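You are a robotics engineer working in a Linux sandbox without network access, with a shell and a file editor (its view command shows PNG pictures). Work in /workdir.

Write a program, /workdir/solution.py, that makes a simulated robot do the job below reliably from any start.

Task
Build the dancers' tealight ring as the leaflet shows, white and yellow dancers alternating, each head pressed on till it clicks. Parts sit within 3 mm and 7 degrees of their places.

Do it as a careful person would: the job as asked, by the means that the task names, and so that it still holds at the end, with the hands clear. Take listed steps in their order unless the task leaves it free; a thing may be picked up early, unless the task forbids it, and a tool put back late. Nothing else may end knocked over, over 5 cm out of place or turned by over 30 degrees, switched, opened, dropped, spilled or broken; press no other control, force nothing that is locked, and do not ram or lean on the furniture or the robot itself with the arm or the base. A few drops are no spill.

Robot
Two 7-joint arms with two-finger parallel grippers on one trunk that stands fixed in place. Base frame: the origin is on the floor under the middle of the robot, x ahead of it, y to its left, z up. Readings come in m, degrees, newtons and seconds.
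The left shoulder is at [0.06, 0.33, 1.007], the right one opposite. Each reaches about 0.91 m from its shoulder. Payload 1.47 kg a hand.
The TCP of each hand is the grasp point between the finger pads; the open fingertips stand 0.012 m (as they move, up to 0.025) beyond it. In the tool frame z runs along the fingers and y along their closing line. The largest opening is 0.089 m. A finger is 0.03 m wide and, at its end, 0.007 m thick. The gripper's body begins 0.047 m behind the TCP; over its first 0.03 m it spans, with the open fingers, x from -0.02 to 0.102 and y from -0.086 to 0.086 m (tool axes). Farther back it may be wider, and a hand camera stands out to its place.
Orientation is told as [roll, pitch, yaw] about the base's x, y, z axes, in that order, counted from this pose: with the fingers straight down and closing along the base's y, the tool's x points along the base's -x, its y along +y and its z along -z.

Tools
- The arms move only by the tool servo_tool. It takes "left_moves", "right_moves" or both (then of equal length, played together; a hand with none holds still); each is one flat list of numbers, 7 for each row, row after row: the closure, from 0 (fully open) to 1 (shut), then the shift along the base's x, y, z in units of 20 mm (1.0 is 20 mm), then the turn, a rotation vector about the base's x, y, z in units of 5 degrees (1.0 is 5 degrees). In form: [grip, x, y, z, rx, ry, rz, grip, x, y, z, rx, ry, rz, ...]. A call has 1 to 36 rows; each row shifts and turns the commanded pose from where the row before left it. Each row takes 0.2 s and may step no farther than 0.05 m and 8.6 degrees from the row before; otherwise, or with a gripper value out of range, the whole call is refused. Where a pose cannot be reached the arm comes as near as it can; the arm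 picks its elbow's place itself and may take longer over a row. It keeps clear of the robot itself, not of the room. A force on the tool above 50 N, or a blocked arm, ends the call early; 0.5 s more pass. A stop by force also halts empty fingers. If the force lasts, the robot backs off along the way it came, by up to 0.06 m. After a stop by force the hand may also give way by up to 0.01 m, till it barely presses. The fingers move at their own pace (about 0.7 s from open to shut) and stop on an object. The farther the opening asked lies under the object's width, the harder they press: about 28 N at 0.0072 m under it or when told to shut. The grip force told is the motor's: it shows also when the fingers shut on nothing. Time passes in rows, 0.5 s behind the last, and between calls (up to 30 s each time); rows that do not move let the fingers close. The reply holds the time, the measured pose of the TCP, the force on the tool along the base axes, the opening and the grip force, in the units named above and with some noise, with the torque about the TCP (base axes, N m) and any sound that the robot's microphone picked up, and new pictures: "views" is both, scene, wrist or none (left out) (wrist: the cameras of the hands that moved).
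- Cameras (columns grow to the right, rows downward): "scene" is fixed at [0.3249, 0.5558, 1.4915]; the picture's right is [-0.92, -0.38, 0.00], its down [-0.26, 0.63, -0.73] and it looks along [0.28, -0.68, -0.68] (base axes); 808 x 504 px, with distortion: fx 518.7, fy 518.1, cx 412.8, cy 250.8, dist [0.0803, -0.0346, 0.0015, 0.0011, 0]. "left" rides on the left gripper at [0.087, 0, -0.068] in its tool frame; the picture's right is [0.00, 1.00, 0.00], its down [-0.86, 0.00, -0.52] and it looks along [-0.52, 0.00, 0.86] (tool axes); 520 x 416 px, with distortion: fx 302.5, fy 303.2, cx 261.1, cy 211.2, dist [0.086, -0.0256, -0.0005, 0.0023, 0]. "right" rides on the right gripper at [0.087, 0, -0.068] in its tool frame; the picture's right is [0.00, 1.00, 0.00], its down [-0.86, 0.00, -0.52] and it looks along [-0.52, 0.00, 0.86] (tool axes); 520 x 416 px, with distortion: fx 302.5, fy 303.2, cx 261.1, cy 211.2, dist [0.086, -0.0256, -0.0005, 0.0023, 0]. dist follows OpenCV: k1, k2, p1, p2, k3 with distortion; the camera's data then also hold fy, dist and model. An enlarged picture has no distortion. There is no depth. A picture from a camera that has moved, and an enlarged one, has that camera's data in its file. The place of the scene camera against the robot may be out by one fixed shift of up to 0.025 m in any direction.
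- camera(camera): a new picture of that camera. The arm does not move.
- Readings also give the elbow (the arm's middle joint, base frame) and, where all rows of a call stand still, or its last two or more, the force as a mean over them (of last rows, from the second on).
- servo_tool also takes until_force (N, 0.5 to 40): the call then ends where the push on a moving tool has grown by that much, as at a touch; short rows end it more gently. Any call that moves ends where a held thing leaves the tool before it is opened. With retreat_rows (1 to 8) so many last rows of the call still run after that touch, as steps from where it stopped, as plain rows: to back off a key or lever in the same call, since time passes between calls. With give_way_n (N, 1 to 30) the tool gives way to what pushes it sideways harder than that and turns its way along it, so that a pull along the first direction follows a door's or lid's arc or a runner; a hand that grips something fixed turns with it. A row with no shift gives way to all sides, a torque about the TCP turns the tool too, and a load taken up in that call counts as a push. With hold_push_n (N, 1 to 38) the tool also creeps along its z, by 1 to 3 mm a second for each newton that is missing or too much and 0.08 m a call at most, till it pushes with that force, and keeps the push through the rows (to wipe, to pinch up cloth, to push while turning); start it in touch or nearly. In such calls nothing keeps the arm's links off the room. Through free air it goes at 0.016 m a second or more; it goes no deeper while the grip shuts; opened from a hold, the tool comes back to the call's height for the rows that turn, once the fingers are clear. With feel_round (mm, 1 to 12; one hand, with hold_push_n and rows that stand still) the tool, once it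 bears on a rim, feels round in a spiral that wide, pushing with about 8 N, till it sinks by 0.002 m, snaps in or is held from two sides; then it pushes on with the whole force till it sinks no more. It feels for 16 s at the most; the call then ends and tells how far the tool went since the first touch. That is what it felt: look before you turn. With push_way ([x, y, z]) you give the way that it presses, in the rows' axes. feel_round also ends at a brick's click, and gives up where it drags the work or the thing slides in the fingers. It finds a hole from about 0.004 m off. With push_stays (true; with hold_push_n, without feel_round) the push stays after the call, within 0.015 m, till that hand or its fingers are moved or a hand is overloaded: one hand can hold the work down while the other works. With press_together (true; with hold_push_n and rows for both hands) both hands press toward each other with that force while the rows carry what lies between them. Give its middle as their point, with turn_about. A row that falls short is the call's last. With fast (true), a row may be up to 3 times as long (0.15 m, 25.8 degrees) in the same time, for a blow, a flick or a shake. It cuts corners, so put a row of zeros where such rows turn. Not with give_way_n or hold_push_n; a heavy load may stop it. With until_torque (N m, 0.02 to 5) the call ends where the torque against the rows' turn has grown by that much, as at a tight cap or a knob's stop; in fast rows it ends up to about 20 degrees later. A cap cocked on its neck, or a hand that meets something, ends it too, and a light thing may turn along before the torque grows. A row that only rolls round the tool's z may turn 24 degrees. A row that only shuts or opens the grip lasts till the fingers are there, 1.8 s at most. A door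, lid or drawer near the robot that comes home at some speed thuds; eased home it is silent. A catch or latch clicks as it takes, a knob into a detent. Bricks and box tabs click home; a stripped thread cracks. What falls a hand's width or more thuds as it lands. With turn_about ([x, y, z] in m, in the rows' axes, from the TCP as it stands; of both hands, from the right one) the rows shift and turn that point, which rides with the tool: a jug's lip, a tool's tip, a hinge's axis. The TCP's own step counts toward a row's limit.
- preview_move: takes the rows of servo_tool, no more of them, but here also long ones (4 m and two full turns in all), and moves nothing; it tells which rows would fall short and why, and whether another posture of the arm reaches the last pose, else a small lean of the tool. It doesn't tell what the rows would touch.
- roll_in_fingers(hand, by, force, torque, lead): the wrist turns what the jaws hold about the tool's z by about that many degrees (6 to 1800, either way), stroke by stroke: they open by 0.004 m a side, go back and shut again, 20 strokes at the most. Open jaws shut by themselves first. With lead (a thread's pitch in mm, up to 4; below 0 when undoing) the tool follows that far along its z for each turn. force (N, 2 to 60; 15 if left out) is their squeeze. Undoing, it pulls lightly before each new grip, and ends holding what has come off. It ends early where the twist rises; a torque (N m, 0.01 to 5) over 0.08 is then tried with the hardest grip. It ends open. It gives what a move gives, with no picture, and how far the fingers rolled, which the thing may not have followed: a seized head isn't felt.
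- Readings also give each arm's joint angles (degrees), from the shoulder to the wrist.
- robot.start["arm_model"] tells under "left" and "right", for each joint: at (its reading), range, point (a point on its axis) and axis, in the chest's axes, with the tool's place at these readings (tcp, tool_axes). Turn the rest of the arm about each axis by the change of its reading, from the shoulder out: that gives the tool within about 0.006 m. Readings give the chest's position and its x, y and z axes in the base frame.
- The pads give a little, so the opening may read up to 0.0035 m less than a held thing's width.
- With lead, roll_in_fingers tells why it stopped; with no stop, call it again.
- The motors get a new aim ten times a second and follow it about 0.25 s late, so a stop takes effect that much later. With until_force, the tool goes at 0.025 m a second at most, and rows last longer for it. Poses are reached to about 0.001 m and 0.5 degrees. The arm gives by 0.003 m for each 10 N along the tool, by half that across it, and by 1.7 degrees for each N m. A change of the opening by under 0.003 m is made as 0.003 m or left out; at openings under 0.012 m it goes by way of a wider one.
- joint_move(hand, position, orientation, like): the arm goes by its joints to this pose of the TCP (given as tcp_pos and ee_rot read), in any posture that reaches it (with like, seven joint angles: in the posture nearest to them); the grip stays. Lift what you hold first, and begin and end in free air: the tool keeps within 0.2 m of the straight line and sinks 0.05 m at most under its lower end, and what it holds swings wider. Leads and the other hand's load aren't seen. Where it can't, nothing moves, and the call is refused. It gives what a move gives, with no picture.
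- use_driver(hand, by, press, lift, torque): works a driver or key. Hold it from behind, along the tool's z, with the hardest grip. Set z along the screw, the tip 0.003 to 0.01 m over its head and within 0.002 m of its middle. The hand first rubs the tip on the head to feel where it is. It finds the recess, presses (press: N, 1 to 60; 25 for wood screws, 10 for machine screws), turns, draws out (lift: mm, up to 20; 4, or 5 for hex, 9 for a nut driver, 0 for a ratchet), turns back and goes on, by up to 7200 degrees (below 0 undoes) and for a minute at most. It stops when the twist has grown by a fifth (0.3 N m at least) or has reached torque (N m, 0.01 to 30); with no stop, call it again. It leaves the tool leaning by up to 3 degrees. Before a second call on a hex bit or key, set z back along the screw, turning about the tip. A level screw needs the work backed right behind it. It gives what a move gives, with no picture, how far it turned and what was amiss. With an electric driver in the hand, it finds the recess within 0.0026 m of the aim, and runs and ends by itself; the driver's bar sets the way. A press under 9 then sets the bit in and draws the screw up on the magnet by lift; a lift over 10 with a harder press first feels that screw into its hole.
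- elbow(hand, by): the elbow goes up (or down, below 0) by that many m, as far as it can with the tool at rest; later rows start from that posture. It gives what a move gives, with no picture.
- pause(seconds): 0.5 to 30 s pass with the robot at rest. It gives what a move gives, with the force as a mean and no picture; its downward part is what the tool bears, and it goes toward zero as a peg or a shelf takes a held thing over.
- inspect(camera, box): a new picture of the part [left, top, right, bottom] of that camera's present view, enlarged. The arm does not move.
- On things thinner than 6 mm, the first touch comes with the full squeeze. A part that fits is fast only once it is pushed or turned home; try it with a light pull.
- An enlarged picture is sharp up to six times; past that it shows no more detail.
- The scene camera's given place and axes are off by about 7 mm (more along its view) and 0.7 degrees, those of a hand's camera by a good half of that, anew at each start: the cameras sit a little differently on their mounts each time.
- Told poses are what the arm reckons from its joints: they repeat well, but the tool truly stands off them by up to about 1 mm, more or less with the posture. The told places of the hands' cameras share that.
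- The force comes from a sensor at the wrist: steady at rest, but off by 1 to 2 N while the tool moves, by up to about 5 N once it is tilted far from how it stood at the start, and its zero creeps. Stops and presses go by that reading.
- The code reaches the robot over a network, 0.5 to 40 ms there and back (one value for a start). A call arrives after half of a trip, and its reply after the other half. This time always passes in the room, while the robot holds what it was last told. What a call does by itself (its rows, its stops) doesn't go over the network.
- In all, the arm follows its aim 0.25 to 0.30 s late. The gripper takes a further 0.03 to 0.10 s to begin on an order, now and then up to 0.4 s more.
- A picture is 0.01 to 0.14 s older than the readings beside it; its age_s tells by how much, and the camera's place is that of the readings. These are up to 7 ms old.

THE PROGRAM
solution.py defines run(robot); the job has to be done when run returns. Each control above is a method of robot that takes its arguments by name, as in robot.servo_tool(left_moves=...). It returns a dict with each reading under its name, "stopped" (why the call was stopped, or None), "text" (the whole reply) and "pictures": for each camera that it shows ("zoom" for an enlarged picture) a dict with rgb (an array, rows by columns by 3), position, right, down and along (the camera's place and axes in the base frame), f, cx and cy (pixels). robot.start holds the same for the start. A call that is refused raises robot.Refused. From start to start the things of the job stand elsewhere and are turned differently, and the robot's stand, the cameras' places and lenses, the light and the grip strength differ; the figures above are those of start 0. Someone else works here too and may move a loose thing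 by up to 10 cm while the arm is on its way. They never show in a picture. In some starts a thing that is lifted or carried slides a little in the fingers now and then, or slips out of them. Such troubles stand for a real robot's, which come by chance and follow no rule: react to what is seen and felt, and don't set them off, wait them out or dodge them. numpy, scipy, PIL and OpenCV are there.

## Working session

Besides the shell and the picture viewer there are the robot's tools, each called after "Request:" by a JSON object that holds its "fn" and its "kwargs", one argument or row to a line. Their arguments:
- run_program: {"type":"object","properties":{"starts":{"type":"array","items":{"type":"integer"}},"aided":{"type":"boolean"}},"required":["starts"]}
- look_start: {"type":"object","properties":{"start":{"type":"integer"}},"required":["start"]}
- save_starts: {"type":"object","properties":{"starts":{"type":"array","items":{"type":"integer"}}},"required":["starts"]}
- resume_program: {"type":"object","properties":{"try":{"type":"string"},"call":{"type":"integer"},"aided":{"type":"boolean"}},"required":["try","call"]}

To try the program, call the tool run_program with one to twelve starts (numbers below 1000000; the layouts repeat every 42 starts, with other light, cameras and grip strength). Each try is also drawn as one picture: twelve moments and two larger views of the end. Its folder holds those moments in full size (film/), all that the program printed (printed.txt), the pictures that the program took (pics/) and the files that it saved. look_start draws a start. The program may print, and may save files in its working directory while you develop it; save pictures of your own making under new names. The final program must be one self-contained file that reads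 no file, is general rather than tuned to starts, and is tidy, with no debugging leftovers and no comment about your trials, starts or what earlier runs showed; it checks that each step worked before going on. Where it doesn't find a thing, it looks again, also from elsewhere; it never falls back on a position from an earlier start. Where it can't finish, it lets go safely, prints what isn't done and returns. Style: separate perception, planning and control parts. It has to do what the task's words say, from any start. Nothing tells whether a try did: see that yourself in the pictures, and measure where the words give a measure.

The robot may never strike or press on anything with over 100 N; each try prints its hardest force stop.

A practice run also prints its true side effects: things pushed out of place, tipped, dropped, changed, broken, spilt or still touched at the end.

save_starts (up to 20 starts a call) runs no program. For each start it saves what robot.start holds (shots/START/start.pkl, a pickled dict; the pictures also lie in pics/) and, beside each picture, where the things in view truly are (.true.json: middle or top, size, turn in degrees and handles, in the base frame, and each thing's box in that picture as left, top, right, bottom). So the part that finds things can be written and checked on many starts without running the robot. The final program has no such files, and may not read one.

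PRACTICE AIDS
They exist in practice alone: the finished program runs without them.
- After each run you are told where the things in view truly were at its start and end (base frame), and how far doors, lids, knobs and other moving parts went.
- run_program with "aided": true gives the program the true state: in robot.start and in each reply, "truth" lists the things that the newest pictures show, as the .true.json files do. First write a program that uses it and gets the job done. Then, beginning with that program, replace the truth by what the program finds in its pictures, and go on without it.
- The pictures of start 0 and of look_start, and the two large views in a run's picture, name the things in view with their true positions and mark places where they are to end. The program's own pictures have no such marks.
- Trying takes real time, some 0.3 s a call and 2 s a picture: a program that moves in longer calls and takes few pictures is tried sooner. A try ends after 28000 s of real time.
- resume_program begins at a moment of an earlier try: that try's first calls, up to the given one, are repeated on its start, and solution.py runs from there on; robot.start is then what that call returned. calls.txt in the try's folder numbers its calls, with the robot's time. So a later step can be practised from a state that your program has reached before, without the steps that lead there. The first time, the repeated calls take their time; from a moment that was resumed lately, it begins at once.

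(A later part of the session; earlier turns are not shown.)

View /workdir/pics/a.png

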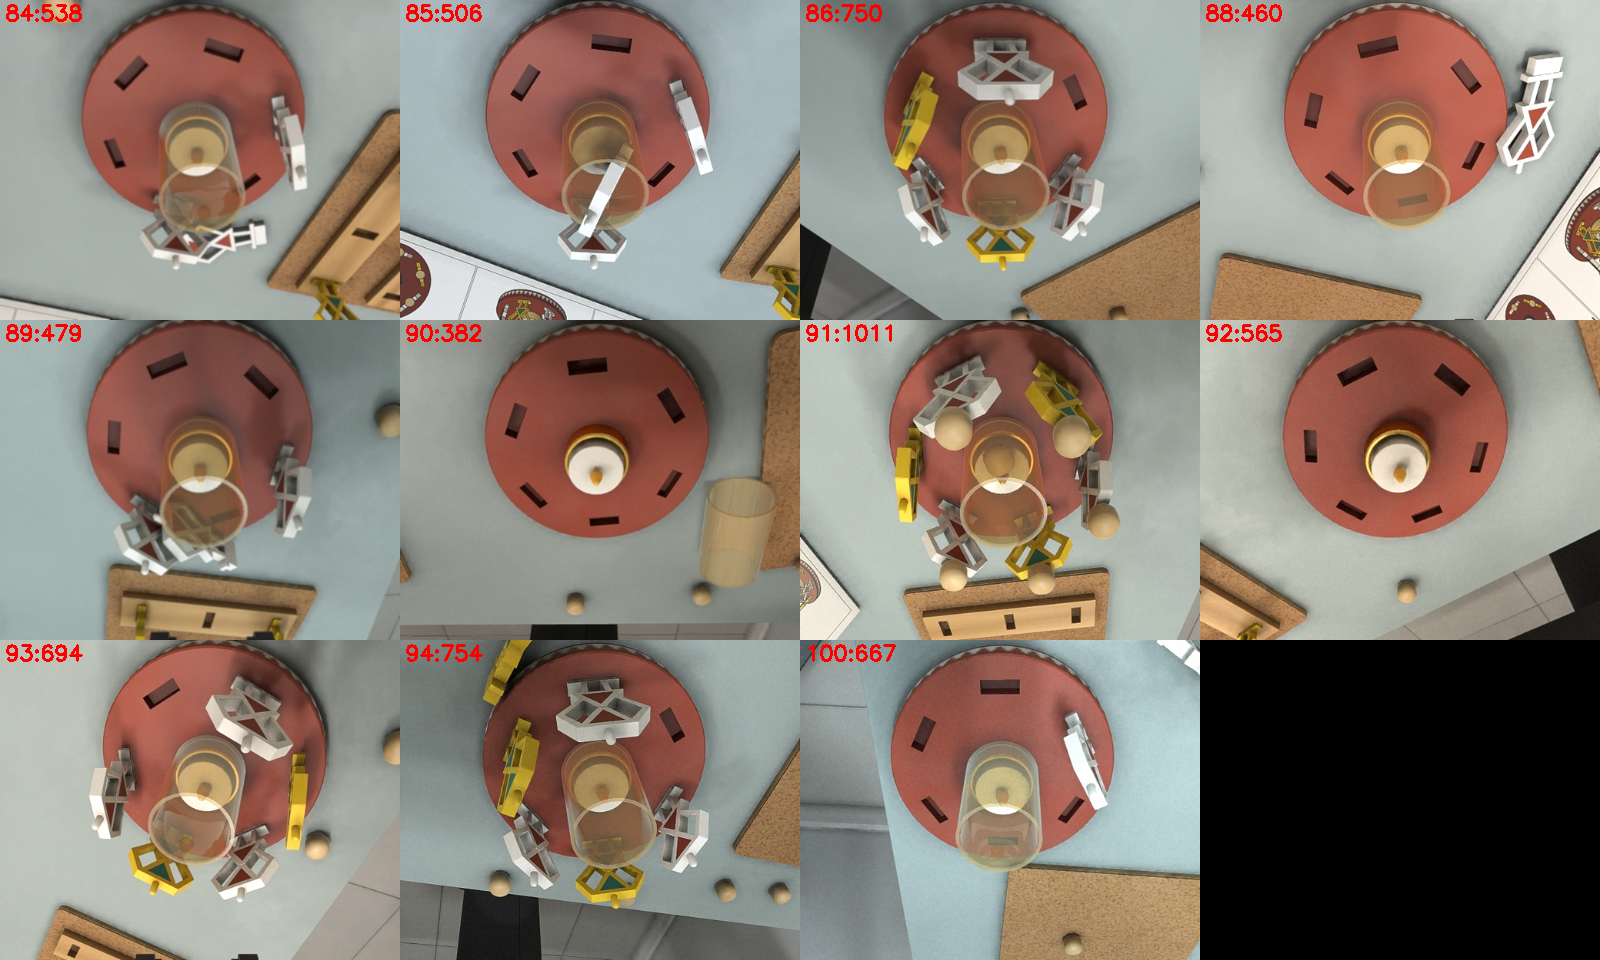

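```bash
cd /workdir && ls && wc -l src/*.py && ls runs
```

```text
build.sh
cover.py
cover2.py
dbuild.sh
dev.py
dv.py
e1.py
ed.py
endv.py
exp1.py
exp2.py
exp3.py
exp4.py
geo.py
hd.pkl
hd.py
kin.py
lg.sh
lib0.py
lib1.py
lint.py
ll.sh
mont.py
p1.py
pics
proto.py
reg.py
runs
short.sh
shots
sm.sh
solution.py
src
src_bak_017
src_bak_018
start0
t1.py
t10.py
t2.py
t3.py
t4.py
t5.py
t6.py
t7.py
t8.py
t9.py
t_cal.py
tail.py
tr.sh
x_tail.py
   117 src/a_base.py
   370 src/b_shapes.py
   296 src/c_view.py
   190 src/d_survey.py
   151 src/e_scene.py
   569 src/f_plan.py
   148 src/g_control.py
   449 src/h_job.py
  2290 total
001_start0
003_start1
004_start1
005_start1
006_start0
007_start1
008_start12
008_start14
008_start16
008_start17
008_start18
008_start2
008_start6
008_start8
009_start1
010_start1
011_start3
012_start3
013_start3
014_start0
014_start1
014_start3
014_start8
015_start0
015_start1
015_start3
015_start8
016_start0
016_start1
016_start12
016_start17
016_start2
016_start3
016_start4
016_start5
016_start6
016_start7
016_start8
016_start9
017_start10
017_start11
017_start13
017_start14
017_start15
017_start16
017_start17
017_start18
017_start19
017_start2
018_start42
018_start44
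018_start47
018_start52
018_start53
018_start55
018_start56
018_start57
018_start58
018_start59
018_start60
018_start61
019_start57
020_start53
021_start53
022_start53
023_start100
023_start84
023_start85
023_start86
023_start87
023_start88
023_start89
023_start90
023_start91
023_start92
023_start93
023_start94
```

```bash
cd /workdir && cat src/a_base.py src/b_shapes.py
```

```text
"""Builds the dancers' tealight ring with two arms, guided by the cameras on the hands.

The file has five parts: shapes, perception, planning, control and the job itself.
Lengths are in metres and, unless a name says otherwise, angles in degrees.
"""
import collections
import copy
import functools
import itertools

import cv2
import numpy as np
from scipy.optimize import least_squares
from scipy.spatial.transform import Rotation

MM = 0.001
X_AXIS, Y_AXIS, UP = np.eye(3)
FINGERS_DOWN = np.diag([-1.0, 1.0, -1.0])


class Trouble(Exception):
    """A step did not work out. shape names the kind of part, if any, that may have fallen."""

    def __init__(self, message, shape=None):
        super().__init__(message)
        self.shape = shape


class Refusal(Trouble):
    """The robot would not make a move, and nothing has moved."""


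def unit(vector):
    vector = np.asarray(vector, float)
    return vector / np.maximum(np.linalg.norm(vector, axis=-1, keepdims=True), 1e-12)


def spin(vector):
    """The rotation matrix of a rotation vector given in radians."""
    return cv2.Rodrigues(np.asarray(vector, float))[0]


def turn(axis, degrees):
    return spin(unit(axis) * np.radians(degrees))


def turn_between(start, end):
    """The rotation vector, in degrees, that takes one orientation to another."""
    return Rotation.from_matrix(end @ start.T).as_rotvec(degrees=True)


def swing_onto(start, end):
    """The shortest rotation that takes one direction to another."""
    axis = np.cross(start, end)
    if np.linalg.norm(axis) < 1e-9:
        return np.eye(3) if np.dot(start, end) > 0 else turn(square_to(start), 180)
    return spin(unit(axis) * np.arctan2(np.linalg.norm(axis), np.dot(start, end)))


def square_to(direction):
    return unit(np.cross(direction, X_AXIS if abs(direction[0]) < 0.7 else Y_AXIS))


def angle_between(a, b):
    return float(np.degrees(np.arccos(np.clip(unit(a) @ unit(b), -1, 1))))


def heading(degrees):
    radians = np.radians(degrees)
    return np.stack([np.cos(radians), np.sin(radians), np.zeros_like(radians)], axis=-1)


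def bearing(vector):
    return float(np.degrees(np.arctan2(vector[1], vector[0])))


def wrap(degrees, period=360.0):
    return (degrees + period / 2) % period - period / 2


def at_height(point, z):
    return np.array([point[0], point[1], z], float)


def apart(a, b):
    """The distance of two points as seen from above."""
    return float(np.hypot(a[0] - b[0], a[1] - b[1]))


class Pose:
    """A place and an orientation."""

    def __init__(self, pos=(0, 0, 0), rot=None):
        self.pos = np.array(pos, float)
        self.rot = np.eye(3) if rot is None else np.array(rot, float)

    def __matmul__(self, other):
        return Pose(self.pos + self.rot @ other.pos, self.rot @ other.rot)

    def inverse(self):
        return Pose(-self.rot.T @ self.pos, self.rot.T)

    def to_world(self, points):
        return np.asarray(points, float) @ self.rot.T + self.pos

    def to_local(self, points):
        return (np.asarray(points, float) - self.pos) @ self.rot

    def shifted(self, shift):
        return Pose(self.pos + shift, self.rot)

    def turned(self, rot, about):
        return Pose(about + rot @ (self.pos - about), rot @ self.rot)

    @property
    def axis(self):
        return self.rot[:, 2]


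# ======================================================================================
# Shapes: the parts, the leaflet and the hand. A part's origin is the middle of its foot.
# ======================================================================================

TABLE = 0.740
MAT, RAIL = TABLE + 8 * MM, TABLE + 18 * MM
CLUTTER = TABLE + 107 * MM


def ring(radius, z, count):
    """Points on a level circle, with its directions there."""
    angles = np.arange(count) * 360 / count
    return heading(angles) * radius + UP * z, heading(angles + 90)


def dotted(starts, ends, step):
    """Points spread on straight pieces, with the pieces' directions."""
    starts, ways = np.asarray(starts, float), np.subtract(ends, starts)
    counts = np.maximum(1, np.linalg.norm(ways, axis=1) // step).astype(int)
    piece = np.repeat(np.arange(len(starts)), counts)
    share = np.concatenate([(np.arange(count) + 0.5) / count for count in counts])
    return starts[piece] + share[:, None] * ways[piece], unit(ways)[piece]


def dotted_loop(corners, step):
    return dotted(corners, np.roll(corners, -1, axis=0), step)


def joined(pieces):
    return tuple(np.concatenate(column) for column in zip(*pieces))


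def silhouette(vertices, eye, count):
    """The outline of a convex body as seen from the eye."""
    rays = vertices - eye
    ahead = unit(rays.mean(axis=0))
    right = square_to(ahead)
    flat = rays @ np.array([right, np.cross(ahead, right)]).T / (rays @ ahead)[:, None]
    loop = cv2.convexHull(flat.astype(np.float32), returnPoints=False)[:, 0]
    loop = np.append(loop, loop[0])
    run = np.append(0, np.cumsum(np.linalg.norm(np.diff(flat[loop], axis=0), axis=1)))

    def at(shares):
        return np.stack([np.interp(shares % 1 * run[-1], run, column)
                         for column in vertices[loop].T], axis=1)

    shares = np.arange(count) / count
    return at(shares), unit(at(shares + 0.2 / count) - at(shares - 0.2 / count))


def lathe(profile, count):
    return np.concatenate([ring(radius * MM, z * MM, count)[0] for radius, z in profile])


def box_skin(low, high, step):
    """Points on the faces of a box."""
    sides = [np.linspace(a, b, int(np.ceil((b - a) / step)) + 1) for a, b in zip(low, high)]
    grid = np.stack(np.meshgrid(*sides, indexing="ij"), axis=-1).reshape(-1, 3)
    return grid[(np.isclose(grid, low) | np.isclose(grid, high)).any(axis=1)]


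class Shape:
    """What the cameras and the planner need to know of a thing.

    edges(eye) gives the points and directions of the lines seen from a place. spots(eye)
    gives points of the thing's main colour and, if it has one, of its second. tints bounds
    these colours: the logarithms of red and of blue over green, less the table top's.
    """

    def __init__(self, name, width, height, cloud, tints):
        self.name, self.width, self.height = name, width * MM, height * MM
        self.cloud, self.tints = cloud, np.array(tints, float).reshape(-1, 2, 2)
        self.middle = UP * self.height / 2
        self.bounds = np.array([cloud.min(axis=0) - 1e-6, cloud.max(axis=0) + 1e-6])

    def has_colour(self, tints, rank):
        return ((tints >= self.tints[rank, :, 0]) & (tints <= self.tints[rank, :, 1])).all(axis=-1)

    def hides(self, points, eye):
        """Which of the points the thing covers from the eye; all is in its own frame."""
        ways = unit(eye - points) + 1e-9
        walls = (self.bounds[:, None] - points) / ways
        first, last = np.maximum(walls.min(axis=0).max(axis=1), MM), walls.max(axis=0).min(axis=1)
        met = last > first
        steps = first[met, None] + (last - first)[met, None] * np.linspace(0, 1, 20) ** 1.5
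        met[met] = self.contains(points[met, None] + ways[met, None] * steps[..., None]).any(axis=1)
        return met

    def contains(self, points):
        return np.hypot(points[..., 0], points[..., 1]) < self.width / 2

    def leaning(self):
        return [turn(heading(way), 14) @ rot for way in range(0, 360, 45) for rot in self.standing()]

    def resting(self, rot):
        """The pose, turned so, on a floor at height zero with the middle over the origin."""
        return Pose(at_height(-rot @ self.middle, -(self.cloud @ rot[2]).min()), rot)


class Round(Shape):
    """A turned part, given in mm by its outline, the circles on its top and a tip on it."""

    def __init__(self, name, outline, circles, tints, spot_radius, tip=()):
        corners = np.array([(0, 0, 0), *((r, 0, z) for r, z in (*outline, *tip)),
                            (0, 0, (tip or outline)[-1][1])], float)
        dense = np.vstack([corners, dotted(corners[:-1], corners[1:], 2.0)[0]])
        cloud = np.concatenate([ring(r * MM, z * MM, max(1, int(3.2 * r)))[0] for r, _, z in dense])
        super().__init__(name, 2 * corners[:, 0].max(), outline[-1][1], cloud, tints)
        self.body = lathe(outline, 60)
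        self.tip = lathe(tip, 16) if tip else None
        self.circles, self.spot_radius = circles, spot_radius * MM

    def edges(self, eye):
        pieces = [silhouette(self.body, eye, 56)]
        if eye[2] > self.height:
            pieces += [ring(radius * MM, z * MM, 36) for radius, z in self.circles]
            if self.tip is not None:
                pieces.append(silhouette(self.tip, eye, 10))
        return joined(pieces)

    def spots(self, eye):
        ahead = unit(eye - self.middle)
        if self.tip is not None and ahead[2] > 0.4:
            return [ring(self.spot_radius, self.height, 8)[0], ring(MM, self.height + 7 * MM, 4)[0]]
        return [self.middle + ring(self.spot_radius, 0, 8)[0] @ swing_onto(UP, ahead).T]

    def standing(self):
        return [np.eye(3)]

    def toppled(self):
        lying = [turn(heading(yaw), 90) for yaw in range(0, 360, 15)]
        if self.tip is None:
            return lying + [turn(X_AXIS, 180)]
        return lying + [turn(heading(yaw), 137) for yaw in range(0, 360, 15)]


class Disc(Shape):
    SLOT_RADIUS, SLOT_LENGTH, SLOT_WIDTH = 61.1 * MM, 24.6 * MM, 8.55 * MM
    RECESS_RADIUS, DEPTH = 23.35 * MM, 10 * MM

    def __init__(self):
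        outline = [(80, 0), (80, 18), *((radius, 18) for radius in range(78, 23, -2))]
        super().__init__("disc", 160, 18, lathe(outline, 240), [(0.45, 1.2), (-0.3, 0.05)])
        half = np.array([(1, 1, 0), (-1, 1, 0), (-1, -1, 0), (1, -1, 0)]) / 2
        mouth = half * (self.SLOT_LENGTH, self.SLOT_WIDTH, 0) + UP * self.DEPTH
        self.lines = joined([ring(self.width / 2, self.height - MM, 72),
                             ring(self.RECESS_RADIUS, self.height, 30),
                             *(dotted_loop(self.slot(k).to_world(mouth), 2.7 * MM)
                               for k in range(6))])

    def slot(self, index):
        """The pose of a dancer that stands in this slot."""
        foot = at_height(heading(60.0 * index) * self.SLOT_RADIUS, self.height - self.DEPTH)
        return Pose(foot, turn(UP, 60.0 * index + 90))

    def edges(self, eye):
        return self.lines

    def spots(self, eye):
        return [ring(42 * MM, self.height, 12)[0]]

    def standing(self):
        return [turn(UP, yaw) for yaw in range(0, 60, 5)]


class Dancer(Shape):
    """A flat figure: x runs along its width, y through its thickness."""

    THICKNESS, SHOULDERS = 8 * MM, 76 * MM
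    ELBOWS, FOOT = (25.9 * MM, 58.6 * MM), (16 * MM, 13 * MM)
    HALF_OUTLINE = [(12, 0), (12, 10), (16, 10), (16, 14), (8.1, 14), (8.9, 30), (15.8, 30),
                    (11, 39), (25.9, 58.6), (15.8, 76)]
    ARM_WINDOW = [(9.1, 41.8), (21.4, 58.8), (13.6, 72), (2.5, 53)]
    LEG_WINDOW = [(4.1, 14), (4.9, 30), (-4.9, 30), (-4.1, 14)]
    INLAYS = [[(9.6, 33.4), (0, 49), (-9.6, 33.4)], [(9.6, 72.6), (-9.6, 72.6), (0, 57)]]

    def __init__(self, name, tints):
        def mirrored(corners):
            return [(-x, z) for x, z in reversed(corners)]

        def in_space(corners):
            return np.array([(x, 0, z) for x, z in corners]) * MM

        outline = self.HALF_OUTLINE + mirrored(self.HALF_OUTLINE)
        cuts = [outline, self.ARM_WINDOW, mirrored(self.ARM_WINDOW), self.LEG_WINDOW]
        self.solid = np.zeros((400, 320), np.uint8)
        cv2.fillPoly(self.solid, [np.rint(np.array(cut) * 4 + (160, 40)).astype(np.int32)
                                  for cut in cuts], 1)
        self.solid = cv2.erode(self.solid, np.ones((3, 3), np.uint8))
        self.cut = joined([dotted_loop(in_space(cut), 4 * MM) for cut in cuts])
        self.inlay = joined([dotted_loop(in_space(inlay), 3 * MM) for inlay in self.INLAYS])
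        self.side = Y_AXIS * self.THICKNESS / 2
        corners = in_space(outline)
        self.across = dotted(corners - self.side, corners + self.side, 2.6 * MM)
        self.peg = lathe([(2.5, 76), (2.5, 84.5), (1.8, 86.3), (0.5, 87)], 16)
        rim = np.vstack([corners, dotted_loop(corners, 1.5 * MM)[0]])
        cloud = np.vstack([rim + share * self.side for share in (-1, -0.5, 0, 0.5, 1)] + [self.peg])
        super().__init__(name, 52, 87, cloud, tints)

    def edges(self, eye):
        near = self.side * np.sign(eye[1])
        pieces = [(self.cut[0] + near, self.cut[1]), (self.cut[0] - near, self.cut[1]), self.across]
        if abs(eye[1]) > 0.15 * np.linalg.norm(eye - self.middle):
            pieces.append((self.inlay[0] + near, self.inlay[1]))
        peg = silhouette(self.peg, eye, 14)
        points, ways = joined(pieces + [tuple(column[peg[0][:, 2] > 78 * MM] for column in peg)])
        seen = ~self.hides(points, eye)
        return points[seen], ways[seen]

    def contains(self, points):
        return self.solid[(points[..., 2] / MM * 4 + 40.5).astype(int),
                          (points[..., 0] / MM * 4 + 160.5).astype(int)] > 0

    def spots(self, eye):
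        upper = np.array([(6, 0, 75), (12, 0, 75), (17.5, 0, 69), (21, 0, 63)]) * MM
        near = self.side * np.sign(eye[1])
        body = np.vstack([upper, upper * (-1, 1, 1)]) + near / 2
        if abs(eye[1]) < 0.3 * np.linalg.norm(eye - self.middle):
            return [body]
        return [body, np.array([(0, 0, 68), (0, 0, 66), (0, 0, 40), (0, 0, 38)]) * MM + near]

    def standing(self):
        return [turn(UP, yaw) for yaw in range(0, 180, 10)]

    def toppled(self):
        return [turn(UP, yaw) @ turn(X_AXIS, lean)
                for yaw in range(0, 360, 10) for lean in (108, 90, 72, 50)]


class Leaflet(Shape):
    """The stand's sloping sheet: y runs along its lower edge and x points behind it."""

    SHEET, LEAN = (0.42, 0.30), 30

    def __init__(self):
        width, length = self.SHEET
        rise = turn(Y_AXIS, self.LEAN) @ UP * length
        self.corners = np.array([Y_AXIS * width / 2 * side + rise * top
                                 for side, top in ((1, 0), (-1, 0), (-1, 1), (1, 1))])
        across, up = np.meshgrid(np.arange(-width / 2, width / 2, 1.4 * MM), np.linspace(0, 1, 200))
        sheet = across.reshape(-1, 1) * Y_AXIS + up.reshape(-1, 1) * rise
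        prop = sheet * (-1, 1, 1) + X_AXIS * 2 * rise[0]
        super().__init__("leaflet", width / MM, rise[2] / MM, np.vstack([sheet, prop]),
                         [(0.04, 0.2), (-0.1, 0.06)])
        self.lines = dotted_loop(self.corners, 12 * MM)

    def edges(self, eye):
        return self.lines

    def contains(self, points):
        return points[..., 2] < self.height * (1 - np.abs(points[..., 0] / self.corners[2, 0] - 1))

    def spots(self, eye):
        centre = self.corners.mean(axis=0)
        return [centre + 0.93 * (dotted_loop(self.corners, 50 * MM)[0] - centre)]

    def standing(self):
        return [turn(UP, yaw) for yaw in range(-45, 46, 3)]


DISC, LEAFLET = Disc(), Leaflet()
HOLDER = Round("holder", [(21.9, 0), (22.9, 1), (22.9, 23), (21.9, 24)], [(22.9, 23), (19.8, 22.8)],
               [(0.05, 0.8), (-2.5, -0.35)], 16)
TEALIGHT = Round("tealight", [(18.4, 0), (19, 0.7), (19, 27), (18.3, 27.6)], [(18.8, 27.3)],
                 [(0.035, 0.2), (-0.16, 0.04), (0.15, 0.8), (-2.0, -0.2)], 12,
                 tip=[(2.5, 27.6), (4.35, 33.5), (0.4, 45)])
TUBE = Round("tube", [(26.5, 0), (26.5, 75)], [(26.5, 75), (24.3, 75)],
             [(0.04, 0.5), (-0.55, -0.07)], 21)
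HEAD = Round("head", [(5.2, 0), (8, 2.2), (9.5, 5.4), (9.5, 13.6), (8, 16.8), (5.2, 19)], [],
             [(0.13, 0.34), (-0.42, -0.12)], 4)
WHITE = Dancer("white dancer", [(0.025, 0.19), (-0.15, 0.07), (0.2, 1.5), (-0.4, 0.1)])
YELLOW = Dancer("yellow dancer", [(0.05, 0.5), (-2.5, -0.45), (-1.5, 0.03), (-1.0, 0.1)])

# A seat: the part, its pose on the disc, how deep it goes in and the seat that guides it.
Seat = collections.namedtuple("Seat", "shape pose depth base")
RECESS = Seat(HOLDER, Pose(UP * 8 * MM), 10 * MM, None)
SLOTS = [Seat((WHITE, YELLOW)[k % 2], DISC.slot(k), 10 * MM, None) for k in (0, 2, 4, 1, 3, 5)]
PEGS = [Seat(HEAD, slot.pose.shifted(UP * Dancer.SHOULDERS), 11 * MM, slot) for slot in SLOTS]
SEATS = [RECESS, Seat(TEALIGHT, Pose(UP * 13 * MM), 19 * MM, RECESS),
         Seat(TUBE, Pose(UP * 18 * MM), 14 * MM, RECESS), *SLOTS, *PEGS]


class Assembly(Disc):
    """The disc together with the parts at these seats."""

    def __init__(self, seats):
        super().__init__()
        self.parts = [Thing(seat.shape, seat.pose) for seat in seats]

    def in_sight(self, points, eye, but=None):
        others = [part for part in self.parts if part is not but and part.shape is not TUBE]
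        return (points[:, 2] > self.height - 2 * MM) & ~hidden(points, eye, others)

    def edges(self, eye):
        pieces = [tuple(column[self.in_sight(self.lines[0], eye)] for column in self.lines)]
        for part in self.parts:
            points, ways = part.shape.edges(part.pose.to_local(eye))
            points, ways = part.pose.to_world(points[::2]), ways[::2] @ part.pose.rot.T
            seen = self.in_sight(points, eye, but=part)
            pieces.append((points[seen], ways[seen]))
        return joined(pieces)

    def spots(self, eye):
        points = np.vstack([ring(radius * MM, self.height, 18)[0] for radius in (42, 73)])
        return [points[self.in_sight(points, eye)]]


def hidden(points, eye, things):
    """Which of the points any of the things covers from the eye."""
    covered = np.zeros(len(points), bool)
    for thing in things:
        covered |= thing.shape.hides(thing.pose.to_local(points), thing.pose.to_local(eye))
    return covered


class Thing:
    """A shape at a pose; score tells how well the pictures bore it out."""

    def __init__(self, shape, pose, score=0.0):
        self.shape, self.pose, self.score = shape, pose, score

    @property
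    def middle(self):
        return self.pose.to_world(self.shape.middle)

    @property
    def cloud(self):
        return self.pose.to_world(self.shape.cloud)

    @property
    def lean(self):
        return angle_between(self.pose.axis, UP)


WIDEST = 0.0888
CAMERA = Pose((0.087, 0, -0.068), np.array([(0, 1, 0), (-0.857, 0, -0.515), (-0.515, 0, 0.857)]).T)


def fingertips(opening):
    """How far the fingertips stand beyond the tool's point; they swing on 55 mm links."""
    return float(np.sqrt(0.055 ** 2 - (opening / 2 - 0.009) ** 2) - 0.030)


def finger_boxes(opening):
    """Boxes round both fingers and their links, in the tool's frame, each as two corners."""
    pad, tip = opening / 2 / MM, fingertips(opening) / MM
    boxes = [((-12, pad, tip - 3), (12, pad + 7, tip)),
             ((-16, pad, tip - 45), (16, pad + 7, tip - 3)),
             ((-9, pad + 7, tip - 45), (9, pad + 14, tip - 8)),
             ((-16, pad, tip - 70), (16, pad + 23, tip - 40)),
             ((-12, 10, -75), (12, pad + 36, tip - 54)),
             ((-12, 10, -80), (12, 62 + 0.56 * pad, -38))]
    boxes = np.array(boxes) * MM
    return np.concatenate([boxes, np.sort(boxes * (1, -1, 1), axis=1)])


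BODY_BOXES = np.array([((-31, -55, -150), (41, 55, -44)), ((-60, -24, -120), (-27, 24, -76)),
                       ((66, -28, -105), (106, 28, -58)), ((30, -12, -150), (90, 12, -90))]) * MM


@functools.lru_cache(maxsize=None)
def hand_points(opening):
    """Points on the hand's skin, in the tool's frame, and which of them are off the fingers."""
    boxes = finger_boxes(opening)
    slim = boxes[:, 1, 2] > 0
    fingers = np.vstack([box_skin(*box, 6 * MM) for box in boxes[slim]])
    body = np.vstack([box_skin(*box, 15 * MM) for box in (*boxes[~slim], *BODY_BOXES)])
    return np.vstack([fingers, body]), np.arange(len(fingers) + len(body)) >= len(fingers)
```

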